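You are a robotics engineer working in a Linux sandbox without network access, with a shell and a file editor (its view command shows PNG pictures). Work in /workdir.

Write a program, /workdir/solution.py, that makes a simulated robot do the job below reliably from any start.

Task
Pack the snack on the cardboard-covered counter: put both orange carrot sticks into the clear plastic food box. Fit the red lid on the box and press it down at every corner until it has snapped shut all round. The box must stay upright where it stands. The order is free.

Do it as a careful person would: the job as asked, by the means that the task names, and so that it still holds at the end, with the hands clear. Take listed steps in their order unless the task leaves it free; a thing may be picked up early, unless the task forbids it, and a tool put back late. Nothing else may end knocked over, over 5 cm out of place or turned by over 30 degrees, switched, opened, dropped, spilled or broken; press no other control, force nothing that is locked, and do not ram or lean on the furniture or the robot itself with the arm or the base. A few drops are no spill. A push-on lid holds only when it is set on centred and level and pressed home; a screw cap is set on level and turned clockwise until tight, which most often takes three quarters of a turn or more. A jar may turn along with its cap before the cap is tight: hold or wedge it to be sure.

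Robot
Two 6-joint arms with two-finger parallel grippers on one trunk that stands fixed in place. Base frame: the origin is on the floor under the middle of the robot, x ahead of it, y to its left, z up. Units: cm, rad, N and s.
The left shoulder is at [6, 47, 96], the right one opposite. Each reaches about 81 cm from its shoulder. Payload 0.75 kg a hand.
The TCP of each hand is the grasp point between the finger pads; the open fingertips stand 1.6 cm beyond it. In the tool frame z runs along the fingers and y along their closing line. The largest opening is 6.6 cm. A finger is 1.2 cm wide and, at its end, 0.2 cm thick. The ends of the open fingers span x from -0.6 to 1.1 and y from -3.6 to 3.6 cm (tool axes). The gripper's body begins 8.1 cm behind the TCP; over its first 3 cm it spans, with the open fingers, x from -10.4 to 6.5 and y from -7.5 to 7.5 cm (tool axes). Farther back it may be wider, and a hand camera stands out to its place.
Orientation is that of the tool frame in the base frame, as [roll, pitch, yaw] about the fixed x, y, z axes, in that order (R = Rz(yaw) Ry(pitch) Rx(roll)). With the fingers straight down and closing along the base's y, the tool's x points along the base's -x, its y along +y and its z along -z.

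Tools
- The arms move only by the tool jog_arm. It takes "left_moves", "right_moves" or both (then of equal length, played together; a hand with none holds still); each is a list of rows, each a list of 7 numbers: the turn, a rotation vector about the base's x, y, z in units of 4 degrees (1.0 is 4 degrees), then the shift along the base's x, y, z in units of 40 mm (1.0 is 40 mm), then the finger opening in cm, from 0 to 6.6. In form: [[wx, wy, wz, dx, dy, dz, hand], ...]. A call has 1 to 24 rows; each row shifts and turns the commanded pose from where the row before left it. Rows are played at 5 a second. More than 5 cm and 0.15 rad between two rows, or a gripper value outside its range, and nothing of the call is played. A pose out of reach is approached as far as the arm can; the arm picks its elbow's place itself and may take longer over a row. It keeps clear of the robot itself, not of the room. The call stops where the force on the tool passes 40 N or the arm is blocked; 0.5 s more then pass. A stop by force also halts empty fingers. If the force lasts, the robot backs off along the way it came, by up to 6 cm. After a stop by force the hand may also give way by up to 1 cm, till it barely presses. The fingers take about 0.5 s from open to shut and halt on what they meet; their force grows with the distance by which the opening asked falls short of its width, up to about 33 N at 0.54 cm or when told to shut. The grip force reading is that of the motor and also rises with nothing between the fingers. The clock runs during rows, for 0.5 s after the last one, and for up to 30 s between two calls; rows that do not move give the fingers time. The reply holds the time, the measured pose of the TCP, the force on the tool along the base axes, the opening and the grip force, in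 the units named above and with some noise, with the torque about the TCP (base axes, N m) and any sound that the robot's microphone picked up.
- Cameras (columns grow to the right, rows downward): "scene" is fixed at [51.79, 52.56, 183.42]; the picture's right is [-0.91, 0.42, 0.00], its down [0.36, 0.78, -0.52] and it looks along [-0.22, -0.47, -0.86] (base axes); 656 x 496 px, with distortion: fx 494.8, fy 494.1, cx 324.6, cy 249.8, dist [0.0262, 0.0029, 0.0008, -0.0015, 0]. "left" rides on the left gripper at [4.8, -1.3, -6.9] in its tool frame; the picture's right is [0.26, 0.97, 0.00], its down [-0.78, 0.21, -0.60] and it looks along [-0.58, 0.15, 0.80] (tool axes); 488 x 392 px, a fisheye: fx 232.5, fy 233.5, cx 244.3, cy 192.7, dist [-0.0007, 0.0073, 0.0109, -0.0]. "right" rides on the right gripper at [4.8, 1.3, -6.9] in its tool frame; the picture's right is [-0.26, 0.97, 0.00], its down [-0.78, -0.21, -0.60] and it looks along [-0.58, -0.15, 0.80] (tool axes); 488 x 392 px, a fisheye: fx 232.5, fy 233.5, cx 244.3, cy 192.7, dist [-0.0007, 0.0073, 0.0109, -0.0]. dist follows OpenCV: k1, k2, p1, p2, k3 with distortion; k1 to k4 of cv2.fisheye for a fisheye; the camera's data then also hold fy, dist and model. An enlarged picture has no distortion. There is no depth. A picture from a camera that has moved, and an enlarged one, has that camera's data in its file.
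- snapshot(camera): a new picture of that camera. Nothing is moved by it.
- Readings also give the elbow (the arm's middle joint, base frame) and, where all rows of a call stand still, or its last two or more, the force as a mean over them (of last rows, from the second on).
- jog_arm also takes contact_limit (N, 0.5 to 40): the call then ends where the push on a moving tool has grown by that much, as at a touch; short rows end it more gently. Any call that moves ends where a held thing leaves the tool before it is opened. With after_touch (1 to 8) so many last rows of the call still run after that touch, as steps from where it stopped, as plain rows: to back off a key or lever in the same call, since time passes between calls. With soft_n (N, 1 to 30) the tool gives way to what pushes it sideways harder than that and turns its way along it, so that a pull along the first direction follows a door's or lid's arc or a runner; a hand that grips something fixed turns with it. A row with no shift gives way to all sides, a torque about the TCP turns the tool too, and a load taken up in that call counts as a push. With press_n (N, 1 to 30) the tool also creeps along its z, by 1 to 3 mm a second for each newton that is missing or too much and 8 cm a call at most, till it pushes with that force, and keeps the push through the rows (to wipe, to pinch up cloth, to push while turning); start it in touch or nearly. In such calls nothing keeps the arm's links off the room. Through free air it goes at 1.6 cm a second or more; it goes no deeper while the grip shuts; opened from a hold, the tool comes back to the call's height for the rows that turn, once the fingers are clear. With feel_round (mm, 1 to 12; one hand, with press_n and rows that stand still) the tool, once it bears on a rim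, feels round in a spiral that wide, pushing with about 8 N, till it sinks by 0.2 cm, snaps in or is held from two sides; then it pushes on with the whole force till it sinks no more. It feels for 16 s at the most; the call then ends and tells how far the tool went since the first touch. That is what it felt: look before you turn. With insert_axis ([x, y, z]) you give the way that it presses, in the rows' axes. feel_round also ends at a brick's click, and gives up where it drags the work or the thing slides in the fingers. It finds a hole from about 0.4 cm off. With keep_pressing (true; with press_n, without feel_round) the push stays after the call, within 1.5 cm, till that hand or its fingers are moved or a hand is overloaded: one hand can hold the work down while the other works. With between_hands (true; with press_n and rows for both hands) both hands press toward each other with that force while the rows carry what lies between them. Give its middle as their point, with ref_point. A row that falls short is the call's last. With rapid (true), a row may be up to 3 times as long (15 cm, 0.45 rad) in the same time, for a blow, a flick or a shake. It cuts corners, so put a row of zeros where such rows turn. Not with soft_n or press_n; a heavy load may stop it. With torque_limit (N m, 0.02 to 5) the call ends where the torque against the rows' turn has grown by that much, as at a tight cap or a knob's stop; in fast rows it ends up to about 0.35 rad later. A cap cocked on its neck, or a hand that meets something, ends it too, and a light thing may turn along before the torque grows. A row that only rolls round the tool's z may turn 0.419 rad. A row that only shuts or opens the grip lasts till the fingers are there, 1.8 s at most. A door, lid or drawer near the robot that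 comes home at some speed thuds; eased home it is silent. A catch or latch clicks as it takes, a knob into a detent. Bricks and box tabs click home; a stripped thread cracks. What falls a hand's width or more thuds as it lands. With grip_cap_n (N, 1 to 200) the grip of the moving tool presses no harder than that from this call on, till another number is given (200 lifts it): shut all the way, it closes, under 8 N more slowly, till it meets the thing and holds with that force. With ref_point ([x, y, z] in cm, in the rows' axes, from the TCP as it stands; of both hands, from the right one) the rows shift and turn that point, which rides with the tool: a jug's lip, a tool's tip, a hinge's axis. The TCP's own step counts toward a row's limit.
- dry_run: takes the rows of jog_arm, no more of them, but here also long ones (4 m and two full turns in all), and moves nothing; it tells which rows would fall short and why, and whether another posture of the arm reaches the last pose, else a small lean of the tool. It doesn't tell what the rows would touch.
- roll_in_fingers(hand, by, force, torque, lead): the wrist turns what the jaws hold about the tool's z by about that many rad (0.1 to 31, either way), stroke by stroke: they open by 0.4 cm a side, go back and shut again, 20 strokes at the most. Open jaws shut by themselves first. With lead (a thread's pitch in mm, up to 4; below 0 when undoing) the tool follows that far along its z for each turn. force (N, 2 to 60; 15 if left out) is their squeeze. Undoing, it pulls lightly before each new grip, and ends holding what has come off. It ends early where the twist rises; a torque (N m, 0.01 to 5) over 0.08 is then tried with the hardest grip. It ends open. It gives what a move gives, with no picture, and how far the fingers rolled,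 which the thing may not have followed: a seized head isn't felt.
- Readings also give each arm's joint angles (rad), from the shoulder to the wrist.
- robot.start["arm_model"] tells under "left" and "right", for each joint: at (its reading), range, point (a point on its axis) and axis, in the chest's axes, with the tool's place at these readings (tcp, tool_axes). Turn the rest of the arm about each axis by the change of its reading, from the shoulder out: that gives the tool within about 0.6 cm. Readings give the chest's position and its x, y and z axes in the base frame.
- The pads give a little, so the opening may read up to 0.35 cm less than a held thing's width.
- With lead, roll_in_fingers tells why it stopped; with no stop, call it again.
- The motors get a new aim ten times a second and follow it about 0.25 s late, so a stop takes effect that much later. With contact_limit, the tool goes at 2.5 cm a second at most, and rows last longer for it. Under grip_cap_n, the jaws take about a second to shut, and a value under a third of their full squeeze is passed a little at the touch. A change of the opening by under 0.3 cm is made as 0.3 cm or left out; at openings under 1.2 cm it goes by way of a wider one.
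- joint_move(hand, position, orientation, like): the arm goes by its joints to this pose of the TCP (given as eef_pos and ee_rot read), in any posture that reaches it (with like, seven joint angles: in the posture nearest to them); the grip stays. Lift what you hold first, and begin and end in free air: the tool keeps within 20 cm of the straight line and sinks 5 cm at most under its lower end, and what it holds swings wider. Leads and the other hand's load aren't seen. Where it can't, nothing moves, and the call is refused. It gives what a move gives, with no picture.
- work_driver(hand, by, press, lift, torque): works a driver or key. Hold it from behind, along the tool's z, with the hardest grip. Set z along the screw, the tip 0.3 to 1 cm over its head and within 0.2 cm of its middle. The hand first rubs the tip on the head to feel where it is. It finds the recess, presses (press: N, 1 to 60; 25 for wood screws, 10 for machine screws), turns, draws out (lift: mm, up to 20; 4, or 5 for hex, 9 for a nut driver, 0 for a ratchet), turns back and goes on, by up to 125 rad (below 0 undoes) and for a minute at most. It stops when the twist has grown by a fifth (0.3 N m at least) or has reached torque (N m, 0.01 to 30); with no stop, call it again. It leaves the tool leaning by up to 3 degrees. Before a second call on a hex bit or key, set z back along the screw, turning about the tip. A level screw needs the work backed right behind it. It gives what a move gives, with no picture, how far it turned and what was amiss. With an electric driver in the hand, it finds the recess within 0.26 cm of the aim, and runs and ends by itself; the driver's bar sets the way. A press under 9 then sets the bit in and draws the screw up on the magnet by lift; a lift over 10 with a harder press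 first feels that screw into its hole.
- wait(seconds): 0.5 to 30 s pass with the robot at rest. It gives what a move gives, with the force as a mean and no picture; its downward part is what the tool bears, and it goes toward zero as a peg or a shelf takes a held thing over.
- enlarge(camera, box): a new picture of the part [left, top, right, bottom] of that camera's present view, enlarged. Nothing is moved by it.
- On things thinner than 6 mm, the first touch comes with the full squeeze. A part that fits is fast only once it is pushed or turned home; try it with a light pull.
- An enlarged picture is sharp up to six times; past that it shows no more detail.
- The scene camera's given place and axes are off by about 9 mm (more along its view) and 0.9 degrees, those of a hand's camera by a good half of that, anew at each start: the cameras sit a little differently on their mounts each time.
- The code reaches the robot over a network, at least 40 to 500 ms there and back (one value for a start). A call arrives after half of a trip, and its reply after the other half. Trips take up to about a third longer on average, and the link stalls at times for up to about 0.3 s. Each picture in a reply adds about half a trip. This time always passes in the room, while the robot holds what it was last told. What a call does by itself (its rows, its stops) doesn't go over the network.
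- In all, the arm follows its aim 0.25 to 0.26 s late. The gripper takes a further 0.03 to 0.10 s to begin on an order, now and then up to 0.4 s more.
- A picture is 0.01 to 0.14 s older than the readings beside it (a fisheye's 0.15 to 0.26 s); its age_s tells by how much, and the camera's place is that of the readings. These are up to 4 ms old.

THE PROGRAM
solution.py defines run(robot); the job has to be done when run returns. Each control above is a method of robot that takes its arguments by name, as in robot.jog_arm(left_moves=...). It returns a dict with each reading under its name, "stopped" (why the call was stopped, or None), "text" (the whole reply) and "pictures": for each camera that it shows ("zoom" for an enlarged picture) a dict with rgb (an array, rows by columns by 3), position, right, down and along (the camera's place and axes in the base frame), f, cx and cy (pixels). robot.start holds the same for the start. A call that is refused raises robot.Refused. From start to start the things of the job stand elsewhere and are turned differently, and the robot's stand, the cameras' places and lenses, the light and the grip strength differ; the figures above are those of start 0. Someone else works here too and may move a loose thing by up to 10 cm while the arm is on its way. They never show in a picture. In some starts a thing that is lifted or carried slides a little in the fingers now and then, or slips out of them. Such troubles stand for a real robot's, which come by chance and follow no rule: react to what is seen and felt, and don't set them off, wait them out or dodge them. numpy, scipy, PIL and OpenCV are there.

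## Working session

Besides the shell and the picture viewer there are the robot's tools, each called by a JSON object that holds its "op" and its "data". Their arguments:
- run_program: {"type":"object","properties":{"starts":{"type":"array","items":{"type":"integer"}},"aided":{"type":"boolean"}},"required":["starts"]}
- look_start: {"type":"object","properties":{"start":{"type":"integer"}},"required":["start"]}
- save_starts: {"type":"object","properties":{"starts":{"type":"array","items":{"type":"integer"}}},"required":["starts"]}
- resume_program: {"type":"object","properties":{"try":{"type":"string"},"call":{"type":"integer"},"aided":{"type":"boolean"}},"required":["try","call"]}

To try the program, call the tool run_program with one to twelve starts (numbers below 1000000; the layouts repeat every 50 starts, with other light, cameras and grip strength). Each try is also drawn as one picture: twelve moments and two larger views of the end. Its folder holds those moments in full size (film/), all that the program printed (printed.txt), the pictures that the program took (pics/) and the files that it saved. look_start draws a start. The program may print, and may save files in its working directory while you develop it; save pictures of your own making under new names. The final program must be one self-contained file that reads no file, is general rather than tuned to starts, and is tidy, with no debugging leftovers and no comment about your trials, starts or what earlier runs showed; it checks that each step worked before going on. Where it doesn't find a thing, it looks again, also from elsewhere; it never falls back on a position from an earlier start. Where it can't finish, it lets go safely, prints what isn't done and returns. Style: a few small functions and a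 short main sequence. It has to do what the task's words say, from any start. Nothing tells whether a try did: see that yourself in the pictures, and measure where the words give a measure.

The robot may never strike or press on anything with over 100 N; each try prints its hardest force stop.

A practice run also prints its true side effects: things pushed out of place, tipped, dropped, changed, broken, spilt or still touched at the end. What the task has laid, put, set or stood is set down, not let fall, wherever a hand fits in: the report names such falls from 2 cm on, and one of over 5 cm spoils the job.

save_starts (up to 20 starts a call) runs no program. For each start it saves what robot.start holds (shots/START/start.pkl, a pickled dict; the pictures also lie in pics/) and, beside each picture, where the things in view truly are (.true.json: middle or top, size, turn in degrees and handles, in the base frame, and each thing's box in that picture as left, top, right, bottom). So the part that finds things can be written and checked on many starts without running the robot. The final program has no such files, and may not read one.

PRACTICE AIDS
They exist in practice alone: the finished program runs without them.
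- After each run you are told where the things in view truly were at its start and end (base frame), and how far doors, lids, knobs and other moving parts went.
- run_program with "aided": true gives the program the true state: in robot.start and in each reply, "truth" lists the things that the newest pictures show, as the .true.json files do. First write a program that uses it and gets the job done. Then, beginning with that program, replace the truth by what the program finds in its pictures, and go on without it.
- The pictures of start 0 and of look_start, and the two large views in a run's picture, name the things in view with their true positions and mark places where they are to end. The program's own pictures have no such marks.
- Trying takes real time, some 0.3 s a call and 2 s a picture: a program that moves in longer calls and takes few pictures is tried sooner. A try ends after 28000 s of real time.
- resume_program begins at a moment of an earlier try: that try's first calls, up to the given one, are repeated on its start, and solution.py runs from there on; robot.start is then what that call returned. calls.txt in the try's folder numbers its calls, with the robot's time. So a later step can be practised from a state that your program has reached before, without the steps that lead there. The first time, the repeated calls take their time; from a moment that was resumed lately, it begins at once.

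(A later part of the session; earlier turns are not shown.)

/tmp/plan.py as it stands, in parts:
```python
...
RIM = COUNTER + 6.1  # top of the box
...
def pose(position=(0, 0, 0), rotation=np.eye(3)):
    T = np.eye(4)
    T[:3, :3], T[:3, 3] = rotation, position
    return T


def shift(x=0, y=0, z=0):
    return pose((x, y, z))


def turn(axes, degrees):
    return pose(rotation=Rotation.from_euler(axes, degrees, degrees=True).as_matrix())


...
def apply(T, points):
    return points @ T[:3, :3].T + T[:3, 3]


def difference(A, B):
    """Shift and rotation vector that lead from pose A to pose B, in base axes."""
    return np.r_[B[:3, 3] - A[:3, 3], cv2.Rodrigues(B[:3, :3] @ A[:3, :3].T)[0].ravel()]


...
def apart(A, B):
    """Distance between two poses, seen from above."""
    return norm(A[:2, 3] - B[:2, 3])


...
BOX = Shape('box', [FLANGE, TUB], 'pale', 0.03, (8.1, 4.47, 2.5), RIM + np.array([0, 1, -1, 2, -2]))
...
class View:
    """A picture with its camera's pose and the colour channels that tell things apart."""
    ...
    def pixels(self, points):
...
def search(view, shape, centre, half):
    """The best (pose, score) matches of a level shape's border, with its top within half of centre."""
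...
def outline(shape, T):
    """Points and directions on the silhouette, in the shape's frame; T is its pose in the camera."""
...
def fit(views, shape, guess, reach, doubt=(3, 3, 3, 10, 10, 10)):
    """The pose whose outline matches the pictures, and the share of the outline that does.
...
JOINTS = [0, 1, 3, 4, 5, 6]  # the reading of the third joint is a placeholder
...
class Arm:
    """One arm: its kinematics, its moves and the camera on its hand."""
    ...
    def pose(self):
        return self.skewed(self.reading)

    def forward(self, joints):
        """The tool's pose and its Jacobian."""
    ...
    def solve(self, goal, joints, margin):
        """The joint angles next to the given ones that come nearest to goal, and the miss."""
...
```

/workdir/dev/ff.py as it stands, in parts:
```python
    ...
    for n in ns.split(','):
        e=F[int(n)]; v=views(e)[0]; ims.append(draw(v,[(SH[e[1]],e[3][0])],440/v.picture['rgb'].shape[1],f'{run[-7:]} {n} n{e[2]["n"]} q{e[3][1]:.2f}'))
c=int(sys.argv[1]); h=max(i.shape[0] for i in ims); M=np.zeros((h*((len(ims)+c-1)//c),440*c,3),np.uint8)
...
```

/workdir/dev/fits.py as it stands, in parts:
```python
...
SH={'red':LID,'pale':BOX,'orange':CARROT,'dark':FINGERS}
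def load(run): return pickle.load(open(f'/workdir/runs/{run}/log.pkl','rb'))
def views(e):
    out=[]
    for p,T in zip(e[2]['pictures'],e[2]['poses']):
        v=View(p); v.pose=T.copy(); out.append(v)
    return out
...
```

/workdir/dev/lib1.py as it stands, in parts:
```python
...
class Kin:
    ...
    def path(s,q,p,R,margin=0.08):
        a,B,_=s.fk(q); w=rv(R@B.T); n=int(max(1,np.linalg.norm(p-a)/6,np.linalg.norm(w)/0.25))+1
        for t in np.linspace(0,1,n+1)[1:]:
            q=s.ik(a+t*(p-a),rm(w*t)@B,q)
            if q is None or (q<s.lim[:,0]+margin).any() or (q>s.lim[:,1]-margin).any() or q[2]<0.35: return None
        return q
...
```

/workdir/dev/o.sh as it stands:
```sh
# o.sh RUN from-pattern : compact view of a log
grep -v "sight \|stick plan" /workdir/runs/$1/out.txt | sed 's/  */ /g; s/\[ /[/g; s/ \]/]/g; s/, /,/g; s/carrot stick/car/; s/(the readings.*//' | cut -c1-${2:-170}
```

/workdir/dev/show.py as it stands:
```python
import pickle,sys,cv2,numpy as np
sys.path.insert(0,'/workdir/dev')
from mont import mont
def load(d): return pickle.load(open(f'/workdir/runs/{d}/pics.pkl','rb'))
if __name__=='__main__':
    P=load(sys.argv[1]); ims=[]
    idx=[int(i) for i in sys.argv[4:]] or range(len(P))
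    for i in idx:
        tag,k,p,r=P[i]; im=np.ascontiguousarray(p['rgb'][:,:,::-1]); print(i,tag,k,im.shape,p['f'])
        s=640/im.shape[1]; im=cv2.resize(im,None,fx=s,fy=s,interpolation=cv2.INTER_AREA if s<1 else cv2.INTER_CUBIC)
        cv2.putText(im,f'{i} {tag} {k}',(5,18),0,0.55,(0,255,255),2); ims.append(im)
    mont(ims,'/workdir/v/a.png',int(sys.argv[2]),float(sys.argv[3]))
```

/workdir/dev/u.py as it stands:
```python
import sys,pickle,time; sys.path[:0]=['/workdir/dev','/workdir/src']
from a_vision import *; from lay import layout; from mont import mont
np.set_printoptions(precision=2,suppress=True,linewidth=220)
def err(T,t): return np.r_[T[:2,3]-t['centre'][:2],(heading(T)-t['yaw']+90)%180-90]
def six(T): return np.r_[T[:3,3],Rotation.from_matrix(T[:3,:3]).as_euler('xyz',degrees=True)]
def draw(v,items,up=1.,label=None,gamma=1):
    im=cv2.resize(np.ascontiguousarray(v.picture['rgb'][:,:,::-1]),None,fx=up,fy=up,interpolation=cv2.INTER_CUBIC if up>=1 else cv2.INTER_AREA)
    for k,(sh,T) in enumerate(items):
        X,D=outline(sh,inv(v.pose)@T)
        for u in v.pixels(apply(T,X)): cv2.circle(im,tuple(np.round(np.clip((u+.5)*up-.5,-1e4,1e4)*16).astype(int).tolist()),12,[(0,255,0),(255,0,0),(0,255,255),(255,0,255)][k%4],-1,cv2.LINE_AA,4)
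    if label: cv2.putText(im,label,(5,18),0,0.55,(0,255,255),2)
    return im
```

```bash
cd /workdir; for s in 4 10; do echo == $s; sh dev/o.sh 018_start$s | sed -n '/lid plan/,$p' | head -42; done
```

```text
== 4
 lid plan 0 0 180 [180,180]
 close lid [37.34 -23.65 94.67 2.13 -0.63 -91.08] 0.73 [(36.0,-22.0,93.3,-90.0,0)]
 close lid [37.29 -23.46 94.64 2.1 -0.8 -91.7] 0.78 [(36.0,-22.0,93.3,-90.0,0)]
 close lid [37.22 -23.44 94.66 1.97 -0.74 -91.67] 0.75 [(36.0,-22.0,93.3,-90.0,0)]
 gripped 1.92 [(36.1,-21.9,93.4,-90.0,1)]
 held lid [-0.19 0.22 0.12 -1.58 0.2 0.15] 0.70 1.92 [(36.3,-21.8,97.5,-90.0,1)]
 see [-0.78 -0.21 5.45 -11.83 -3.11 0.62] 0.82 true [0.6 0.36 5.3] 1 tilt 12 139
 box [-0. 0.01 0. 0.02 -0.02 0.05] 0.64
 goal [-0.5 0.45 4.6 -10. -5. -0.]
 see [-0.52 0.36 4.38 -10.62 -5.17 0.49] 0.87 true [0.38 -0.24 4.3] 0 tilt 11 144
 goal [-0.5 0.45 3. -10. -5. -0.]
 see [-0.52 0.46 2.94 -10.22 -4.99 0.2] 0.92 true [0.34 -0.38 2.8] 0 tilt 11 146
 goal [0.35 0.45 3. -10. -5. -0.]
 see [0.43 0.46 2.72 -10.03 -5.12 -0.16] 0.93 true [0.13 -0.39 2.6] 1 tilt 11 149
 goal [0.2 0.45 2.1 -10. 0. 0.]
 see [0.43 0.32 1.98 -9.99 -1. -0.83] 0.93 true [0.07 -0.31 1.8] 0 tilt 9 152
 goal [0.15 -0.3 1.75 -10. 0. 0.]
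 see [0.21 -0.43 1.88 -8.81 -1.6 -0.19] 0.89 true [0.11 -0.17 1.7] 1 tilt 9 155
 see [0.31 -0.76 1.02 -0.09 -0.42 -1.07] 0.95 true [-0.08 -0.05 0.9] 0 tilt 0 158
 close lid [41.73 -1.12 97.91 -0.27 0.01 -30.58] 0.75 [(41.3,-0.4,97.6,-32.0,0)]
 >> 175 299.4 ['heard: snap']
 pressed 0 0 [-0.03 0.07 -0.54 179.99 19.75 -97.5] [12.2,16.5,20.3] [(41.3,-0.3,97.4,-32.0,0)] [(41.3,-0.3,94.5,148.0,0)]
 close lid [41.66 -1.07 97.73 -0.31 -0.34 -30.73] 0.48 [(41.3,-0.3,97.4,-32.0,0)]
 pressed 5.6 2.2 [5.66 2.23 -0.49 179.88 26.92 -102.46] [14.8,17.3,19.4] [(41.4,-0.3,97.5,-32.0,0)] [(41.4,-0.3,94.6,148.0,0)]
 close lid [41.8 -0.97 97.85 -0.17 -0.16 -30.99] 0.81 [(41.3,-0.4,97.4,-33.0,0)]
 pressed -5.6 -2.2 [-5.57 -2.03 -0.44 179.77 17.3 -91.74] [8.9,15.7,21.2] [(41.4,-0.3,97.4,-33.0,0)] [(41.4,-0.3,94.5,147.0,0)]
 close lid [41.49 -1.02 97.94 -0.39 0.49 -30.56] 0.66 [(41.3,-0.3,97.4,-32.0,0)]
 pressed 5.6 -2.2 [5.74 -2.46 -0.46 -179.82 17.95 -102.94] [14.7,15.4,19.7] [(41.4,-0.3,97.4,-32.0,0)] [(41.4,-0.3,94.5,148.0,0)]
 close lid [42.07 -1.02 97.74 -0.13 -0.27 -31.29] 0.71 [(41.4,-0.4,97.4,-33.0,0)]
 pressed -5.6 2.2 [-5.75 2.24 -0.49 -179.69 25.34 -91.35] [11.5,18.8,19.3] [(41.4,-0.3,97.4,-33.0,0)] [(41.4,-0.3,94.5,147.0,0)]
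! end 230 389.4
== 10
 lid plan 0 0 180 [180,180]
 close lid [35.94 -28.02 93.03 -6.27 2.24 -92.49] 0.79 [(36.0,-27.0,93.3,-90.0,0)]
 close lid [36.31 -27.98 93.57 -6.38 2.21 -92.51] 0.78 [(36.0,-27.0,93.3,-90.0,0)]
 close lid [36.32 -27.93 93.71 -6.37 2.22 -92.51] 0.74 [(36.0,-27.0,93.3,-90.0,0)]
 gripped 1.94 [(36.0,-27.0,93.4,-90.0,0)]
 held lid [0.11 0.17 0.1 0.1 0.35 1.67] 0.68 1.94 [(36.0,-27.0,97.3,-90.0,1)]
 see [-0.43 -1.61 6.12 -3.98 2.11 -1.37] 0.90 true [-0.53 -1.87 6.] -2 tilt 4 144
 box [-0.04 0.05 -0. 0.01 -0.01 0.22] 0.48
 goal [0.5 0.45 4.6 -10. 5. 0.]
 see [0.4 0.29 4.66 -9.89 5.07 0.07] 0.91 true [0.2 -0.01 4.6] -1 tilt 11 149
 goal [0.5 0.45 3. -10. 5. 0.]
 see [0.55 0.25 2.85 -9.19 4. -0.49] 0.93 true [0.4 -0.03 2.8] -1 tilt 10 154
 see [0.7 0.39 3.06 -9.44 4.33 -0.46] 0.91 true [0.51 0.06 3.] -1 tilt 10 159
 see [0.55 0.54 3.1 -9.92 4.76 -0.06] 0.93 true [0.42 0.27 3.] -1 tilt 11 164
 goal [-0.35 0.45 3. -10. 5. 0.]
 see [-0.4 0.44 3.12 -9.97 5.02 0.04] 0.93 true [0.01 0.2 3.] 0 tilt 11 167
 goal [-0.2 0.45 2.1 -10. 0. 0.]
 see [-0.36 0.33 2.03 -8.84 0.67 0.89] 0.92 true [0.11 0.19 1.9] 0 tilt 9 170
 goal [-0.15 -0.3 1.75 -10. 0. 0.]
 see [-0.15 -0.19 1.95 -9.28 1.12 0.46] 0.88 true [0.11 0.19 1.8] 0 tilt 9 173
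 see [-0.25 -0.56 0.95 -0.36 0.18 0.84] 1.00 true [0. 0. 0.9] 0 tilt 0 176
 close lid [39.33 -3.33 98.39 -7.16 2.09 -87.39] 0.64 [(39.9,-3.1,97.6,-86.0,0)]
 >> 188 289.9 ['heard: snap']
 pressed 0 0 [-0.28 0.3 -0.48 -172.72 18.19 -37.3] [7.8,11.1,19.0] [(40.0,-3.0,97.4,-86.0,0)] [(40.0,-3.0,94.5,-86.0,0)]
 close lid [39.42 -3.18 98.89 -7.18 2.31 -87.33] 0.74 [(40.0,-3.1,97.4,-86.0,0)]
 pressed 5.6 2.2 [5.48 2.42 -0.56 -172.9 19.95 -43.54] [7.2,6.6,18.3] [(40.1,-2.9,97.4,-85.0,0)] [(40.1,-2.9,94.5,-85.0,0)]
 close lid [39.22 -3.14 97.87 -6.66 2.21 -86.89] 0.57 [(40.1,-2.9,97.4,-85.0,0)]
 pressed -5.6 -2.2 [-5.79 -2.03 -0.52 -172.21 25.32 -31.55] [8.5,14.9,16.8] [(40.1,-2.8,97.5,-85.0,0)] [(40.1,-2.9,94.6,-85.0,0)]
 close lid [39.68 -3.21 98.32 -7.62 2.21 -87.05] 0.69 [(40.1,-2.9,97.4,-85.0,0)]
 pressed 5.6 -2.2 [5.38 -1.92 -0.56 -173.27 21.49 -40.56] [7.6,7.6,16.8] [(40.2,-2.9,97.4,-85.0,0)] [(40.2,-2.9,94.5,-85.0,0)]
 close lid [39.26 -3.36 98.48 -7.17 2.75 -86.89] 0.42 [(40.0,-3.1,97.4,-86.0,0)]
 pressed -5.6 2.2 [-5.82 2.54 -0.63 -171.37 28.84 -34.67] [9.0,12.9,18.2] [(40.2,-2.9,97.7,-86.0,2)] [(40.1,-3.0,94.7,-86.0,2)]
! end 233 359.9
```

```bash
cd /workdir; for s in 2 ; do echo == $s; sh dev/o.sh 018_start$s | sed -n '/lid plan/,$p' | head -90; done
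```

```text
== 2
 lid plan 0 0 180 [180,180]
 close lid [34.83 -26.72 92.45 -10.64 2.75 -92.67] 0.87 [(36.0,-27.0,93.3,-90.0,0)]
 close lid [35.72 -26.62 93.05 -10.83 2.72 -92.05] 0.78 [(36.0,-27.0,93.3,-90.0,0)]
 close lid [35.89 -26.58 93.39 -10.84 2.64 -91.93] 0.74 [(36.0,-27.0,93.3,-90.0,0)]
 gripped 1.96 [(36.2,-27.0,93.4,-90.0,2)]
 held lid [-0.01 0.08 -0.03 -3.78 -0.04 -0.72] 0.70 1.93 [(36.0,-27.0,96.7,-90.0,4)]
 see [0.54 -2.26 5.12 -1.81 3.34 -1.78] 0.92 true [-0.36 2.28 4.9] -2 tilt 4 139
 box [-0.03 -0.06 0.01 -0.02 0. -0.44] 0.45
 goal [0.5 0.45 4.6 -10. 5. 0.]
 see [0.72 0.42 4.04 -10.45 4.98 -0.38] 0.93 true [-0.58 -0.24 3.9] -1 tilt 11 144
 goal [0.5 0.45 3. -10. 5. 0.]
 see [0.54 0.31 3.06 -9.78 5.01 0.05] 0.94 true [-0.49 -0.13 2.8] 0 tilt 11 147
 goal [-0.35 0.45 3. -10. 5. 0.]
 see [-0.28 0.6 2.9 -10.12 4.65 -0.06] 0.93 true [-0.07 -0.41 2.7] 0 tilt 11 150
 goal [-0.2 0.45 2.1 -10. 0. 0.]
 see [-0.29 0.32 2.54 -9.57 0.73 -0.03] 0.91 true [-0.19 -0.11 2.3] 0 tilt 9 153
 goal [-0.15 -0.3 1.75 -10. 0. 0.]
 see [-0.28 -0.37 2.29 -7.02 1.63 -0.08] 0.91 true [-0.1 -0.01 2.1] 0 tilt 7 156
 see [-0.17 -0.6 1.47 -0.11 4.33 0.13] 0.97 true [-0.11 0.09 1.3] 0 tilt 4 159
! the lid does not sit level on the box 159 235.7
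find lid [46.52 -7.29 98.67 0. 0. 86.24] right 163 243.9
 found [43.79 -6.37 98.3 10.52 -5.68 81.52] [(45.7,-6.7,98.0,-94.0,4)] skew [2.85 11.99 -5.4]
 lid plan 0 0 180 [180,0]
 close lid [44.7 -6.69 97.3 -10.44 5.45 -98.24] 0.81 [(45.7,-6.7,98.0,-94.0,4)]
 close lid [45.35 -6.61 97.87 -11. 5.36 -97.85] 0.72 [(45.7,-6.7,98.0,-94.0,4)]
 close lid [45.51 -6.57 98.2 -10.87 5.42 -97.82] 0.72 [(45.7,-6.7,98.0,-94.0,4)]
 gripped 1.93 [(45.9,-6.8,98.1,-94.0,4)]
 held lid [0.07 0.15 0.06 -1.86 -0.28 -0.17] 0.58 1.93 [(45.9,-6.5,101.7,-94.0,5)]
! the lid did not sit right 186 271.2
find lid [34.83 -27.28 94.22 0. 0. 89.77] right 200 300.0
 found [29.81 -25.81 93.45 11.63 -5.05 85.87] [(33.7,-26.8,93.3,90.0,0)] skew [3.48 13.84 -5.71]
 lid plan 0 0 180 [180,180]
 close lid [32.45 -26.49 91.79 -12.59 3.48 -93.67] 0.86 [(33.7,-26.8,93.3,90.0,0)]
 close lid [33.4 -26.48 92.81 -12.44 3.5 -93.92] 0.59 [(33.7,-26.8,93.3,90.0,0)]
 close lid [33.53 -26.39 93.2 -12.7 3.41 -93.06] 0.76 [(33.7,-26.8,93.3,90.0,0)]
 gripped 1.94 [(33.8,-26.8,93.4,89.0,1)]
 held lid [0.02 0.12 0.07 -2.05 -0.06 -0.14] 0.66 1.93 [(33.8,-26.6,97.6,90.0,2)]
 see [0.38 -2.85 4.28 2.39 1.55 -1.31] 0.89 true [-0.34 2.78 4.] -1 tilt 3 234
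 box [-0.01 -0.05 0. -0. 0.01 -0.25] 0.40
 goal [0.5 0.45 4.6 -10. 5. 0.]
 see [0.75 0.63 3.94 -9.93 4.6 -0.42] 0.91 true [-0.66 -0.46 3.7] 0 tilt 11 239
 see [0.49 0.63 4.57 -10.1 4.98 0.11] 0.87 true [-0.36 -0.43 4.4] 0 tilt 11 243
 goal [0.5 0.45 3. -10. 5. 0.]
 see [0.34 0.12 3.36 -10.26 5.57 -0.32] 0.93 true [-0.21 0.08 3.2] 0 tilt 12 248
 see [0.66 0.38 3.04 -10.08 5.56 -0.52] 0.92 true [-0.59 -0.15 2.8] 0 tilt 12 253
 see [0.3 0.5 3.26 -9.82 5.06 -0.14] 0.92 true [-0.17 -0.32 3.1] 0 tilt 11 258
 see [0.63 0.36 2.84 -10.23 4.96 -0.15] 0.93 true [-0.48 -0.24 2.7] 0 tilt 11 263
 see [0.39 0.55 3.08 -9.95 5.24 0.11] 0.92 true [-0.26 -0.52 3.] 0 tilt 11 268
 goal [-0.35 0.45 3. -10. 5. 0.]
 see [-0.48 0.4 3.27 -9.98 5.31 0.21] 0.90 true [-0.17 -0.41 3.] 0 tilt 11 271
 goal [-0.2 0.45 2.1 -10. 0. 0.]
 see [-0.19 0.25 2.51 -8.39 4.63 0.87] 0.92 true [-0.48 -0.23 2.3] 0 tilt 10 274
 goal [-0.15 -0.3 1.75 -10. 0. 0.]
 see [-0.18 -0.42 2.06 -5.88 7.02 2.6] 0.91 true [-0.39 -0.12 1.9] 1 tilt 9 277
! the lid has caught on the box 277 388.0
! Not done: the cars are in the box,but the lid is not shut.
! end 289 411.2
```

```bash
cd /workdir; cat dev/fits.py; cat dev/calib.py | head -60
```

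```text
from u import *
SH={'red':LID,'pale':BOX,'orange':CARROT,'dark':FINGERS}
def load(run): return pickle.load(open(f'/workdir/runs/{run}/log.pkl','rb'))
def views(e):
    out=[]
    for p,T in zip(e[2]['pictures'],e[2]['poses']):
        v=View(p); v.pose=T.copy(); out.append(v)
    return out
if __name__=='__main__':
    L=load(sys.argv[1]); F=[e for e in L if e[0]=='fit']
    ns=[int(a) for a in sys.argv[2].split(',')] if len(sys.argv)>2 else None
    if ns is None:
        for i,e in enumerate(F): print(i,e[1],e[2]['n'],six(e[3][0]),'%.2f'%e[3][1],e[2]['reach'])
    else:
        ims=[]
        for i in ns:
            e=F[i]
            for v in views(e):
                up=float(sys.argv[3]) if len(sys.argv)>3 else 1.3
                ims.append(draw(v,[(SH[e[1]],e[3][0])],up*488/v.picture['rgb'].shape[1],f'{i} n{e[2]["n"]} q{e[3][1]:.2f}'))
        mont(ims,int(sys.argv[4]) if len(sys.argv)>4 else 2,'/workdir/v/a.png') if False else None
        h=max(i.shape[0] for i in ims); w=max(i.shape[1] for i in ims); c=int(sys.argv[4]) if len(sys.argv)>4 else 2
        M=np.zeros((h*((len(ims)+c-1)//c),w*c,3),np.uint8)
        for k,i in enumerate(ims): M[k//c*h:k//c*h+i.shape[0],k%c*w:k%c*w+i.shape[1]]=i
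        cv2.imwrite('/workdir/v/a.png',M)
import sys; sys.path.insert(0,'dev')
from show import *; from vis0 import *
from scipy.spatial import cKDTree
def th(r,n): return [x for x in r['truth'] if x['name']==n][0]
def calibrate(data,mk,p,free,chan,clear,contrast,sig,rounds=(0.5,0.4,0.3,0.2,0.2,0.15)):
    p0=p.copy(); p=p.copy()
    for reach in rounds:
        H=np.zeros((len(free),)*2); g=np.zeros(len(free)); qs=[]
        for d in data:
            v=d[0]; T,q,E,_=fit([v],chan,mk(p),d[1],clear,contrast,reaches=(reach,reach)); d[1]=T; qs.append(q)
            X,uv,n,w,s=E[0]
            def res(p,T):
                Y,D=outline(mk(p),inv(v.pose)@T,clear,0.05); a=v.project(apply(T,Y)); t=v.project(apply(T,Y+.01*D))-a; t/=np.linalg.norm(t,axis=1)[:,None]
                k=cKDTree(a).query(uv)[1]; return ((a[k]-uv)*np.c_[t[k,1],-t[k,0]]).sum(1)/s
            r=res(p,T); Jp=np.array([(res(p+0.02*np.eye(len(p))[i],T)-res(p-0.02*np.eye(len(p))[i],T))/0.04 for i in free]).T; Jp=np.clip(Jp,-2,2)
            Jt=np.array([(res(p,T@twist(e))-r)/1e-4 for e in np.eye(6)*1e-4]).T; Jt=np.clip(Jt,-15,15)
            W=np.sqrt(w/(1+(r/(0.3*reach))**2))/0.1; A=Jt*W[:,None]; Bm=Jp*W[:,None]; rr=r*W
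            Pm=np.linalg.inv(A.T@A+np.diag([.1,.1,.1,25,25,25])); Bm2=Bm-A@(Pm@(A.T@Bm))
            H+=Bm.T@Bm2; g+=Bm2.T@rr
        L=np.eye(len(free))/sig**2
        p[free]-=np.linalg.solve(H+L,g+L@(p-p0)[free]); print(np.round(p,3),'q %.2f'%np.mean(qs),np.sqrt(np.diag(np.linalg.inv(H+L))))
    return p
if __name__=='__main__':
    data=[]
    BOXP[2]=2.3; BOXP[6]=1.9
    for d in ['011_start10','011_start4','011_start20','011_start22']:
        for i,(tag,k,p,r) in enumerate(load(d)):
            if tag=='box' and k=='zoom':
                v=View(p); b=th(r,'food box'); T0=shift(*b['centre'][:2],97.6)@turn('z',b['yaw'])
                C=rim_candidates(v,b['centre'],(5,5),b['yaw']+np.arange(-12,13,3))
                F=[fit([v],'pale',box_parts(BOXP),T,True,0.03,reaches=(.8,.8,.6,.6,.3,.3,.2,.15)) for T,s in C]
                print(d,i,np.round([s for T,s in C],2),np.round([f[1] for f in F],2)); T=max(F,key=lambda f:f[1])[0]
                data.append([v,T,T0])
    p=calibrate(data,box_parts,BOXP,[1,2,3,4,5,6,7,8],'pale',True,0.03,0.2)
    for v,T,T0 in data: print(show6(inv(T0)@T))
    mont([draw(v,box_parts(p),T,None,True,1) for v,T,_ in data[:6]],'v/a.png',3,1)
```

```bash
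cd /workdir/dev; cat > t22.py <<'EOF'
from fits import *
def samples(run):
    L=load(run); last=None; out={'left':[],'right':[]}; start=L[0][3]; cam=None; best={}
    for e in L:
        if e[0]=='call':
            if 'left_eef_pos' in e[3]: last=e[3]
            if e[1] in('snapshot','enlarge'): cam=(e[1],e[2]['camera']); tr=e[3].get('truth',[])
            continue
        if cam is None or cam[0]!='snapshot' or cam[1]=='scene' or e[1] not in('red','pale') or e[3][1]<.6: continue
        side=cam[1]; nm={'red':'lid','pale':'food box'}[e[1]]; t=[x for x in tr if x['name']==nm]
        if not t or t[0]['tilt']>0 or last[side+'_opening']<2.5 and last[side+'_opening']>1.6: continue
        t=t[0]; top=RIM if nm!='lid' else t['centre'][2]+.9
        Tt=shift(*t['centre'][:2],top)@turn('z',t['yaw']); Tm=e[3][0]
        if apart(Tt,Tm)>8: continue
        if Tt[:2,0]@Tm[:2,0]<0: Tt=Tt@turn('z',180)
        Cb=e[2]['poses'][0]; Cr=View(e[2]['pictures'][0]).pose
        read=pose(last[side+'_eef_pos'],Rotation.from_euler('xyz',last[side+'_ee_rot']).as_matrix())
        true=Tt@inv(Tm)@Cb@inv(Cr)@read
        n=e[2]['n']
        if n not in best or best[n][0]<e[3][1]: best[n]=(e[3][1],side,(n,nm,np.array(last[side+'_joint angles'])[JOINTS],read,true))
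    for q,side,s in best.values(): out[side].append(s)
    return start,out
if __name__=='__main__':
  for run in sys.argv[1:]:
    start,S=samples(run)
    class R: pass
    R.start=start
    for side in S:
        A=Arm(R,side); H=[];y=[]
        W=np.array([1,1,1,30,30,30.])
        for n,nm,q,read,true in S[side]:
            d=difference(read,true); H.append(A.forward(q)[1]*W[:,None]); y.append(d*W)
        if not H: continue
        Hs=np.vstack(H); ys=np.concatenate(y); x=np.linalg.solve(Hs.T@Hs+np.eye(6)*20,Hs.T@ys)
        print(run,side,'offsets deg',np.degrees(x).round(1))
        for (n,nm,q,read,true),h,d in zip(S[side],H,y):
            r=(d-h@x)/W; d=d/W
            if len(sys.argv)<4: print('  ',n,nm[:3],q.round(1),d[:3].round(1),np.degrees(d[3:]).round(1),'res',r[:3].round(1),np.degrees(r[3:]).round(1))
        r=((ys-Hs@x).reshape(-1,6)/W); d=ys.reshape(-1,6)/W
        print('   rms raw',np.sqrt((d**2).mean(0))*[1,1,1,57,57,57],'res',np.sqrt((r**2).mean(0))*[1,1,1,57,57,57])
EOF
python3 t22.py 018_start2 | sed 's/  */ /g'
```

```text
Traceback (most recent call last):
  File "/workdir/dev/t22.py", line 25, in <module>
    start,S=samples(run)
            ~~~~~~~^^^^^
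  File "/workdir/dev/t22.py", line 20, in samples
    if n not in best or best[n][0]<e[3][1]: best[n]=(e[3][1],side,(n,nm,np.array(last[side+'_joint angles'])[JOINTS],read,true))
                                                                                                             ^^^^^^
NameError: name 'JOINTS' is not defined
```

```bash
cd /workdir/dev; head -12 u.py; sed -i 's/^from fits import \*/from fits import *\nfrom solution import Arm, JOINTS/' t22.py; python3 t22.py 018_start2 | sed 's/  */ /g'
```

```text
import sys,pickle,time; sys.path[:0]=['/workdir/dev','/workdir/src']
from a_vision import *; from lay import layout; from mont import mont
np.set_printoptions(precision=2,suppress=True,linewidth=220)
def err(T,t): return np.r_[T[:2,3]-t['centre'][:2],(heading(T)-t['yaw']+90)%180-90]
def six(T): return np.r_[T[:3,3],Rotation.from_matrix(T[:3,:3]).as_euler('xyz',degrees=True)]
def draw(v,items,up=1.,label=None,gamma=1):
    im=cv2.resize(np.ascontiguousarray(v.picture['rgb'][:,:,::-1]),None,fx=up,fy=up,interpolation=cv2.INTER_CUBIC if up>=1 else cv2.INTER_AREA)
    for k,(sh,T) in enumerate(items):
        X,D=outline(sh,inv(v.pose)@T)
        for u in v.pixels(apply(T,X)): cv2.circle(im,tuple(np.round(np.clip((u+.5)*up-.5,-1e4,1e4)*16).astype(int).tolist()),12,[(0,255,0),(255,0,0),(0,255,255),(255,0,255)][k%4],-1,cv2.LINE_AA,4)
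    if label: cv2.putText(im,label,(5,18),0,0.55,(0,255,255),2)
    return imTraceback (most recent call last):
  File "/workdir/dev/t22.py", line 30, in <module>
    A=Arm(R,side); H=[];y=[]
  File "/workdir/solution.py", line 314, in __init__
    self.calibrate(robot.start['pictures'][side])
    ~~~~~~~~~~~~~~^^^^^^^^^^^^^^^^^^^^^^^^^^^^^^^
  File "/workdir/solution.py", line 458, in calibrate
    tool, quality = fit([View(picture)], FINGERS, self.reading, 1.2, (0.5, 0.5, 0.7, 0.4, 0.4, 0.4))
                    ~~~^^^^^^^^^^^^^^^^^^^^^^^^^^^^^^^^^^^^^^^^^^^^^^^^^^^^^^^^^^^^^^^^^^^^^^^^^^^^^
  File "/workdir/solution.py", line 860, in fit
    LOG.append(('fit', shape.colour, dict(pictures=[v.picture for v in views], poses=[v.pose.copy() for v in views], guess=guess, reach=reach, doubt=doubt, n=SPY.n, truth=SPY.last.get('truth')), (T, q)))
                                                                                                                                                              ^^^
NameError: name 'SPY' is not defined. Did you mean: 'Spy'?
```

```bash
cd /workdir/dev; sed -i 's/^from solution import Arm, JOINTS/sys.path.insert(0,"\/tmp"); from plan import Arm, JOINTS/' t22.py; python3 t22.py 018_start2 | sed 's/  */ /g'
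```

```text
018_start2 left offsets deg [-1.5 1.2 -1.3 3.4 -0.4 1.2]
 13 foo [ 1. 0.5 0.8 -0. 1.4 0. ] [ 1.3 0.3 -0.5] [-3.2 1.6 0.8] res [ 0.6 0.6 -0.1] [-0.6 -1.2 -1. ]
 36 foo [ 1. 0.6 0.7 -0. 1.2 2.3] [ 0.2 0.1 -0.5] [-0.8 5.2 1.1] res [-0.6 0.3 -0.1] [ 1.8 2.2 -0.4]
 45 foo [0.9 0.8 0.7 0.1 1. 2.2] [ 0.1 0.2 -0.8] [-1.2 5. 1.9] res [-0.9 0.1 -0.4] [ 1.6 2. -0. ]
 63 foo [ 1. 0.4 0.9 -0.1 1.3 -0. ] [ 1.3 0.4 -0.6] [-3.6 1.6 0.8] res [ 0.6 0.7 -0.2] [-1.1 -1.3 -1. ]
 85 foo [ 1. 0.4 1. -0.2 1.2 -1.2] [ 0.7 -0.7 -0.1] [-3.7 2.8 2. ] res [-0. -0.5 0.4] [-1. -0.1 0.1]
 94 foo [ 1. 0.7 0.6 -0.2 1.1 -1.2] [ 0.9 -0.6 0.1] [-3.7 2.9 1.5] res [ 0.1 -0.6 0.7] [-0.9 -0. -0.1]
 115 foo [ 0.8 0.4 0.8 0.2 1.6 -0.6] [ 1.2 -0.4 -0. ] [-2.9 2.6 2.2] res [ 0.5 -0.1 0.1] [-0.1 0.3 0.6]
 212 foo [ 0.8 0.3 1. 0.2 1.5 -0.7] [ 1.1 -0.4 -0.1] [-3.1 1.9 1.9] res [ 0.4 -0. -0.1] [-0.3 -0.5 0.1]
 rms raw [0.96 0.43 0.44 2.97 3.21 1.61] res [0.55 0.45 0.35 1.09 1.23 0.57]
018_start2 right offsets deg [-2.1 1.2 -1.5 2.9 1.8 0.2]
 6 foo [ 0.8 0.4 0.9 -0. 1.6 0. ] [ 0.8 -0.7 -0.1] [ 1.3 4.6 -1.8] res [ 0.3 -0.1 0.2] [ 0.3 1.6 -0.2]
 56 foo [ 0.8 0.3 1. -0.1 1.6 0. ] [ 0. -0.5 -0.3] [ 1.1 1.7 -2.2] res [-0.5 0. 0.1] [ 0.2 -1.4 -0.5]
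 105 foo [ 0.9 0.3 1.1 -0.1 1.5 -0. ] [0.9 0.1 1. ] [-1.4 6.4 -2.9] res [0.3 0.6 1.4] [-2.3 3.2 -1.1]
 112 lid [ 0.7 0. 1.4 -0.2 1.8 -0. ] [ 0.3 -0. -0.4] [-0.8 2.3 -3. ] res [ 0.1 0.2 -0.3] [-2.2 -0.6 -0.8]
 122 lid [ 1.5 -0.4 2.5 -1.1 1.2 0.4] [ 0.6 -0.8 -0.4] [ 0.7 1.3 -3.3] res [ 0.1 0.1 -0.1] [ 1. -0.4 1.8]
 125 lid [ 1.3 -0.2 2.5 -1.2 0.9 0.5] [ 0.6 -0.9 -0.3] [ 0.9 1.1 -3.9] res [-0.2 0.1 -0.1] [ 0.7 -0. 1.5]
 128 lid [ 1.2 -0.2 2.5 -1.3 0.9 0.5] [ 0.6 -0.9 -0.3] [ 1. 1.1 -4. ] res [-0.3 0.2 -0.2] [0.6 0.1 1.5]
 203 foo [ 0.9 0.3 1. -0.2 1.6 -0. ] [2.8 0.3 3.2] [-1.9 14.9 -3.6] res [2.2 0.8 3.7] [-2.6 11.7 -1.7]
 206 lid [ 0.7 -0.1 1.5 -0.2 1.8 0. ] [ 1.9 -2.5 -1. ] [6.2 6.7 0.6] res [ 1.7 -2.3 -0.9] [5. 3.7 2.8]
 209 lid [ 0.9 -0.1 1.5 -0.2 1.8 0. ] [ 0.3 -0.1 -0.4] [-1.1 2.2 -2.8] res [ 0.2 0.1 -0.3] [-1.7 -1. -0.6]
 219 lid [ 1.6 -0.3 2.5 -1. 1.3 0.5] [ 0.6 -1. -0.3] [ 0.6 1.2 -2.9] res [ 0.1 -0.1 -0.1] [ 1.2 -0.4 2.2]
 225 lid [ 1.3 -0.2 2.5 -1.2 1. 0.5] [ 0.6 -1. -0.3] [ 0.8 1.1 -3.5] res [-0.3 0.1 -0.1] [0.7 0. 2. ]
 rms raw [1.11 0.96 1.05 2.07 5.36 3.02] res [0.85 0.73 1.17 2. 3.71 1.56]
```

```bash
cd /workdir/dev; python3 fits.py 018_start2 | grep pale | awk '$3==6||$3==56||$3==105||$3==203||$3==109||$3==200' | sed 's/  */ /g'; grep -n "sight box\|found\|find" ../runs/018_start2/out.txt | sed 's/  */ /g' | cut -c1-150 | sed -n '1,50p'
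```

```text
4 pale 6 [47.23 -8.24 97.48 -4.65 0.47 80.69] 0.88 1.2
5 pale 6 [47.23 -8.24 97.48 -4.64 0.47 80.69] 0.87 1.2
30 pale 56 [45.74 -6.39 97.28 -5.09 0.67 83.79] 0.66 1.2
31 pale 56 [45.74 -6.39 97.28 -5.1 0.67 83.79] 0.66 1.2
32 pale 56 [45.74 -6.39 97.28 -5.05 0.66 83.78] 0.66 1.2
33 pale 56 [45.73 -6.39 97.29 -5.13 0.68 83.82] 0.66 1.2
34 pale 56 [46.11 -6.37 97.15 2.91 -0.09 87.38] 0.78 1.2
35 pale 56 [46.11 -6.37 97.15 2.92 -0.09 87.37] 0.78 1.2
52 pale 105 [44.06 -6.7 97.15 -2.51 0.26 80.88] 0.65 1.2
53 pale 105 [44.06 -6.7 97.15 -2.5 0.25 80.88] 0.65 1.2
54 pale 105 [44.06 -6.7 97.16 -2.51 0.25 80.88] 0.65 1.2
55 pale 105 [44.06 -6.7 97.15 -2.53 0.28 80.85] 0.67 1.2
56 pale 105 [45.13 -6.54 95.6 -2.8 -7.3 84.97] 0.68 1.2
57 pale 105 [44.06 -6.7 97.15 -2.5 0.25 80.87] 0.65 1.2
58 pale 105 [44.05 -6.7 97.16 -2.52 0.21 80.99] 0.65 1.2
59 pale 105 [44.01 -6.7 97.19 -2.42 0.13 81.48] 0.61 1.2
60 pale 105 [44.91 -6.66 96.27 3.4 -3.91 83.79] 0.74 1.2
61 pale 105 [45.13 -6.54 95.6 -2.77 -7.31 84.94] 0.68 1.2
91 pale 203 [42.84 -6.03 96.82 -1.89 0.47 80.34] 0.61 1.2
92 pale 203 [42.84 -6.03 96.82 -1.9 0.45 80.3 ] 0.62 1.2
93 pale 203 [42.83 -6.03 96.82 -1.87 0.46 80.41] 0.61 1.2
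94 pale 203 [42.83 -6.03 96.83 -1.87 0.41 80.43] 0.61 1.2
95 pale 203 [42.84 -6.03 96.82 -1.88 0.49 80.37] 0.61 1.2
96 pale 203 [44.31 -6.04 94.6 -2.59 -5.29 82.4 ] 0.72 1.2
1:find box [47.94 -8.94 97.21 0. 0. 79.91] right 3 6.0
2: sight box [47.2 -8.2 97.5] q 0.88 s 0.83
3: found [46.23 -8.02 97.17 0. 0. 79.91] [(47.1, -8.4, 94.5, 79.0, 0)] skew [ 1.22 4.51 -0.75]
5:find carrot stick [49.7 22. 95.32 0. 0. 16.75] left 10 20.4
6: sight box [47.1 -8.2 97.3] q 0.84 s 0.76
9: found [46.9 22.75 92.23 0. 0. 17.79] [(47.3, 23.0, 92.0, -162.0, 0), (32.9, 23.6, 92.0, 142.0, 0)] skew [-3.16 1.72 1.69]
18: sight box [47.3 -8.9 97.5] q 0.69 s 0.48
19: sight box [ 46.5 -13.4 97.6] q 0.54 s 0.42
20: sight box [ 55.1 -13.4 95.4] q 0.47 s 0.34
21: sight box [61. -0.4 91.8] q 0.40 s 0.40
28:find box [47.02 -8.58 97.58 0. -0. 79.91] right 53 89.0
29: sight box [45.7 -6.4 97.3] q 0.66 s 0.83
30: found [44.96 -6.36 97.05 0. 0. 79.91] [(46.9, -6.7, 94.5, 86.0, 0)] skew [ 2.38 9.51 -4.52]
32:find carrot stick [ 33.93 23. 92.99 0. 0. 143.17] left 60 100.5
33: sight box [46.1 -6.3 96.9] q 0.85 s 0.80
38: found [ 32.78 23.04 92.36 0. 0. 134.99] [(49.0, -6.6, 92.4, -98.0, 0), (32.9, 23.6, 92.0, 142.0, 0)] skew [-3.62 1.67 -5.31]
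45: sight box [46. -7.6 97.8] q 0.74 s 0.52
52:find box [45.77 -7.96 97.82 -0. 0. 79.91] right 102 164.0
53: sight box [44.1 -6.7 97.2] q 0.65 s 0.85
54: found [43.54 -6.59 97.05 0. 0. 79.91] [(46.3, -7.1, 94.5, 86.0, 0)] skew [ 2.85 11.99 -5.4 ]
56:find lid [ 37.16 -27.46 94.3 0. 0. 89.18] right 109 179.1
58: found [ 33.09 -26.22 94.53 9.55 -4.26 86.71] [(36.0, -27.0, 93.3, -90.0, 0)] skew [ 2.85 11.99 -5.4 ]
60: sight box [44.4 -7.7 97.4] q 0.86 s 0.88
80:find lid [46.52 -7.29 98.67 0. 0. 86.24] right 163 243.9
82: found [43.79 -6.37 98.3 10.52 -5.68 81.52] [(45.7, -6.7, 98.0, -94.0, 4)] skew [ 2.85 11.99 -5.4 ]
90:find lid [ 34.83 -27.28 94.22 0. 0. 89.77] right 200 300.0
91: sight box [42.8 -6. 96.8] q 0.61 s 0.79
94: found [ 29.81 -25.81 93.45 11.63 -5.05 85.87] [(33.7, -26.8, 93.3, 90.0, 0)] skew [ 3.48 13.84 -5.71]
96: sight box [44. -7. 97.2] q 0.72 s 0.87
```

```bash
cd /workdir/dev; cat > fz.py <<'EOF'
"""fz.py COLS RUN:i,j ... : overlays cropped round the thing"""
from fits import *
ims=[]
for a in sys.argv[2:]:
    run,ns=a.split(':'); F=[e for e in load(run) if e[0]=='fit']
    for n in ns.split(','):
        e=F[int(n)]; v=views(e)[0]; sh=SH[e[1]]; P=v.pixels(apply(e[3][0],np.vstack(sh.parts))); c=(P.min(0)+P.max(0))/2; h=(P.max(0)-P.min(0)).max()*.62; up=220/h
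        im=draw(v,[(sh,e[3][0])],up); im=cv2.getRectSubPix(im,(440,440),tuple(map(float,c*up)))
        cv2.putText(im,f'{run[-7:]} {n} n{e[2]["n"]} q{e[3][1]:.2f}',(5,18),0,.55,(0,255,255),2); ims.append(im)
c=int(sys.argv[1]); M=np.zeros((440*((len(ims)+c-1)//c),440*c,3),np.uint8)
for k,i in enumerate(ims): M[k//c*440:k//c*440+440,k%c*440:k%c*440+440]=i
cv2.imwrite('/workdir/v/a.png',M)
EOF
python3 fz.py 3 018_start2:4,30,34,52,60,96
```

```text
(no output)
```

View /workdir/v/a.png

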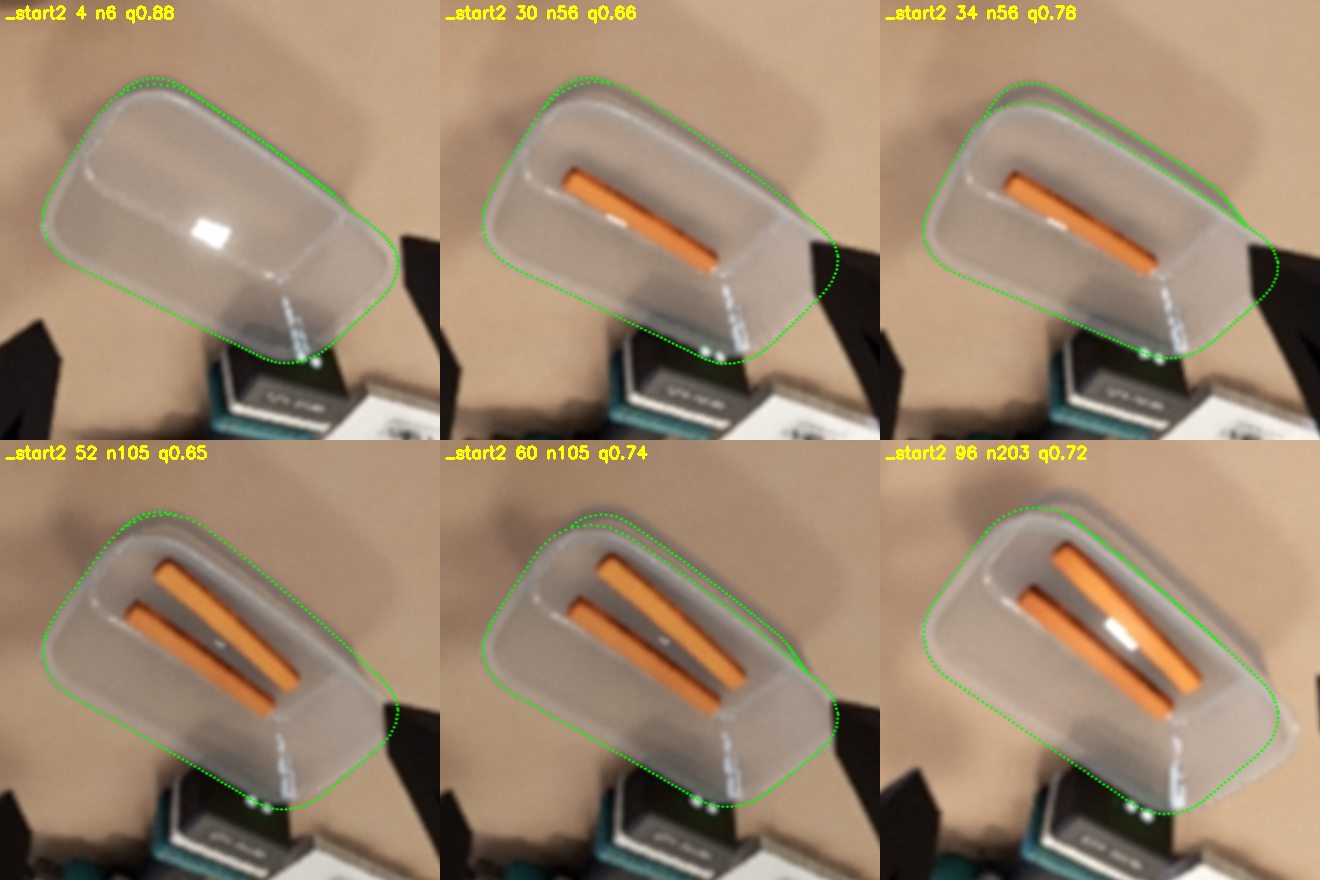

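```bash
cd /workdir/dev; cat > t23.py <<'EOF'
"""collect the hand-camera box looks"""
from fits import *
import glob,os
def looks(run):
    L=load(run); out=[]; done=set()
    for e in L:
        if e[0]=='call':
            if 'left_eef_pos' in e[3]: last=e[3]
            if e[1] in('snapshot','enlarge'): cam=(e[1],e[2]['camera']); tr=e[3].get('truth',[])
            continue
        if e[1]!='pale' or e[2]['reach']!=1.2 or cam[1]=='scene' or e[2]['n'] in done: continue
        t=[x for x in tr if x['name']=='food box']
        if not t or t[0]['tilt']: continue
        done.add(e[2]['n']); t=t[0]; side=cam[1]
        out.append(dict(run=run,n=e[2]['n'],side=side,pic=e[2]['pictures'][0],true=shift(*t['centre'][:2],RIM)@turn('z',t['yaw']),q=np.array(last[side+'_joint angles'])[[0,1,3,4,5,6]],open=last[side+'_opening']))
    return out
if __name__=='__main__':
    D=[]
    for r in sorted(glob.glob('/workdir/runs/01[78]_*')): D+=looks(os.path.basename(r))
    pickle.dump(D,open('/tmp/boxlooks.pkl','wb')); print(len(D))
    for d in D:
        v=View(d['pic']); Tt=d['true']; sols=[]
        g,s=max((search(v,BOX,np.r_[Tt[:2,3],top],(5,5))[0] for top in BOX.tops),key=lambda a:a[1])
        for ax,a in (('x',0),('x',5),('x',-5),('y',5),('y',-5)):
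            T,q=fit([v],BOX,g@turn(ax,a),1.2,(2,2,2,4,4,4)); N=len(outline(BOX,inv(v.pose)@T)[0])
            if Tt[:2,0]@T[:2,0]<0: T=T@turn('z',180)
            E=difference(v.pose,Tt@inv(T)@v.pose)
            if all(norm(E[3:]-o[2][3:])>.02 for o in sols): sols.append((q,q*N,E))
        los=np.degrees(np.arccos((v.pose[2,3]-RIM)/norm(v.pose[:3,3]-Tt[:3,3])))
        print(d['run'][1:3]+d['run'][9:],d['side'][0],d['n'],'los%.0f'%los,'r%.1f'%d['q'][5],*['| %.2f %.0f %s'%(q,m,np.degrees(E[3:5]).round().astype(int)) for q,m,E in sorted(sols,key=lambda a:-a[1])])
EOF
python3 t23.py | sed 's/  */ /g; s/\[ /[/g' | sort -s -k1,2
```

```text
1710 l 13 los42 r0.0 | 0.97 255 [2 -1]
1710 l 38 los43 r-0.7 | 0.75 173 [1 -1]
1710 l 65 los43 r0.0 | 0.96 256 [2 -1]
1710 l 90 los46 r-0.7 | 0.74 175 [1 -1]
1710 l 119 los50 r-0.7 | 0.82 201 [1 -1]
1710 l 205 los50 r-0.7 | 0.84 207 [1 -1]
1710 r 6 los35 r0.0 | 0.84 199 [2 3]
1710 r 58 los36 r0.0 | 0.93 243 [0 -1] | 0.82 193 [2 7]
1710 r 109 los36 r0.1 | 0.93 242 [0 -1]
172 l 13 los52 r0.0 | 0.85 241 [-3 2]
172 l 36 los24 r2.3 | 0.59 135 [-2 5]
172 l 63 los52 r0.0 | 0.85 240 [-4 2]
172 l 98 los51 r0.1 | 0.88 249 [-3 2]
172 l 120 los50 r-1.2 | 0.75 204 [-3 4]
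172 l 150 los53 r-0.8 | 0.88 221 [-3 2]
172 l 217 los53 r-0.8 | 0.89 249 [-3 2]
172 l 289 los67 r-0.8 | 0.42 119 [-5 1] | 0.42 113 [0 0] | 0.40 110 [-2 0] | 0.38 100 [-2 -1]
172 r 6 los35 r0.0 | 0.86 208 [1 4]
172 r 56 los37 r0.0 | 0.78 156 [2 7]
172 r 91 los39 r0.0 | 0.83 216 [1 2]
172 r 140 los36 r-0.0 | 0.84 216 [1 2] | 0.73 145 [3 8]
1720 l 6 los38 r0.0 | 0.92 242 [0 3]
1720 l 33 los22 r1.8 | 0.65 148 [-1 0] | 0.67 125 [1 3]
1720 l 53 los36 r0.0 | 0.96 251 [0 3]
1720 l 79 los38 r-1.5 | 0.70 148 [2 2]
1720 l 98 los36 r0.0 | 0.92 243 [0 3]
1720 l 111 los51 r-1.0 | 0.82 241 [0 1]
1720 r 105 los47 r0.0 | 0.91 218 [1 3]
174 l 6 los37 r0.0 | 0.90 200 [1 -1]
174 l 33 los38 r0.5 | 0.71 160 [1 -1]
174 l 52 los37 r0.0 | 0.88 197 [1 -1]
174 l 81 los36 r0.5 | 0.73 157 [2 -1] | 0.68 138 [10 1] | 0.63 126 [3 5] | 0.64 119 [8 2]
174 l 100 los34 r-0.0 | 0.85 185 [1 -1]
174 l 113 los51 r-0.9 | 0.80 235 [1 -1]
174 r 107 los40 r0.0 | 0.95 255 [3 -1]
1810 l 13 los42 r0.0 | 0.97 255 [2 -1]
1810 l 38 los43 r-0.7 | 0.72 169 [1 -1]
1810 l 65 los43 r0.0 | 0.95 258 [2 -1]
1810 l 90 los44 r-0.6 | 0.78 183 [1 -1]
1810 l 120 los50 r-0.7 | 0.89 219 [1 -1]
1810 r 6 los35 r0.0 | 0.85 201 [2 3]
1810 r 58 los36 r0.0 | 0.92 239 [0 -1] | 0.82 189 [2 7]
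1810 r 110 los34 r-0.0 | 0.85 196 [2 5]
182 l 13 los52 r0.0 | 0.85 241 [-3 2]
182 l 36 los24 r2.3 | 0.68 155 [0 5]
182 l 63 los51 r-0.0 | 0.85 245 [-4 2]
182 l 85 los45 r-1.2 | 0.74 175 [-4 3]
182 l 115 los50 r-0.6 | 0.48 124 [13 1]
182 l 212 los52 r-0.7 | 0.37 100 [11 3] | 0.34 92 [11 2]
182 r 6 los36 r0.0 | 0.87 211 [1 5]
182 r 56 los38 r0.0 | 0.77 201 [1 2]
182 r 105 los39 r-0.0 | 0.81 211 [1 2]
182 r 203 los40 r-0.0 | 0.88 233 [1 2]
1820 l 6 los38 r0.0 | 0.91 242 [0 3]
1820 l 33 los21 r1.8 | 0.65 121 [1 4]
1820 l 53 los36 r0.1 | 0.95 251 [0 3]
1820 l 78 los26 r1.9 | 0.72 135 [1 4]
1820 l 98 los35 r0.0 | 0.91 237 [0 2]
1820 l 111 los51 r-1.0 | 0.67 192 [3 2]
1820 l 180 los51 r-1.1 | 0.83 241 [0 1]
1820 l 241 los49 r-1.1 | 0.81 233 [0 1]
1820 r 105 los44 r0.0 | 0.97 228 [1 3]
1820 r 174 los47 r0.1 | 1.00 238 [1 3]
1820 r 235 los47 r-0.1 | 1.00 237 [1 3]
184 l 6 los37 r0.0 | 0.88 197 [1 -1]
184 l 33 los39 r0.5 | 0.74 164 [2 -2]
184 l 52 los36 r-0.0 | 0.85 186 [1 -1]
184 l 80 los33 r0.4 | 0.63 129 [2 0] | 0.63 128 [4 0] | 0.63 128 [6 -1]
184 l 99 los38 r-0.0 | 0.89 201 [1 -1]
184 l 112 los50 r-0.9 | 0.80 232 [1 -1]
184 r 106 los39 r0.0 | 0.95 254 [3 -1]
71
```

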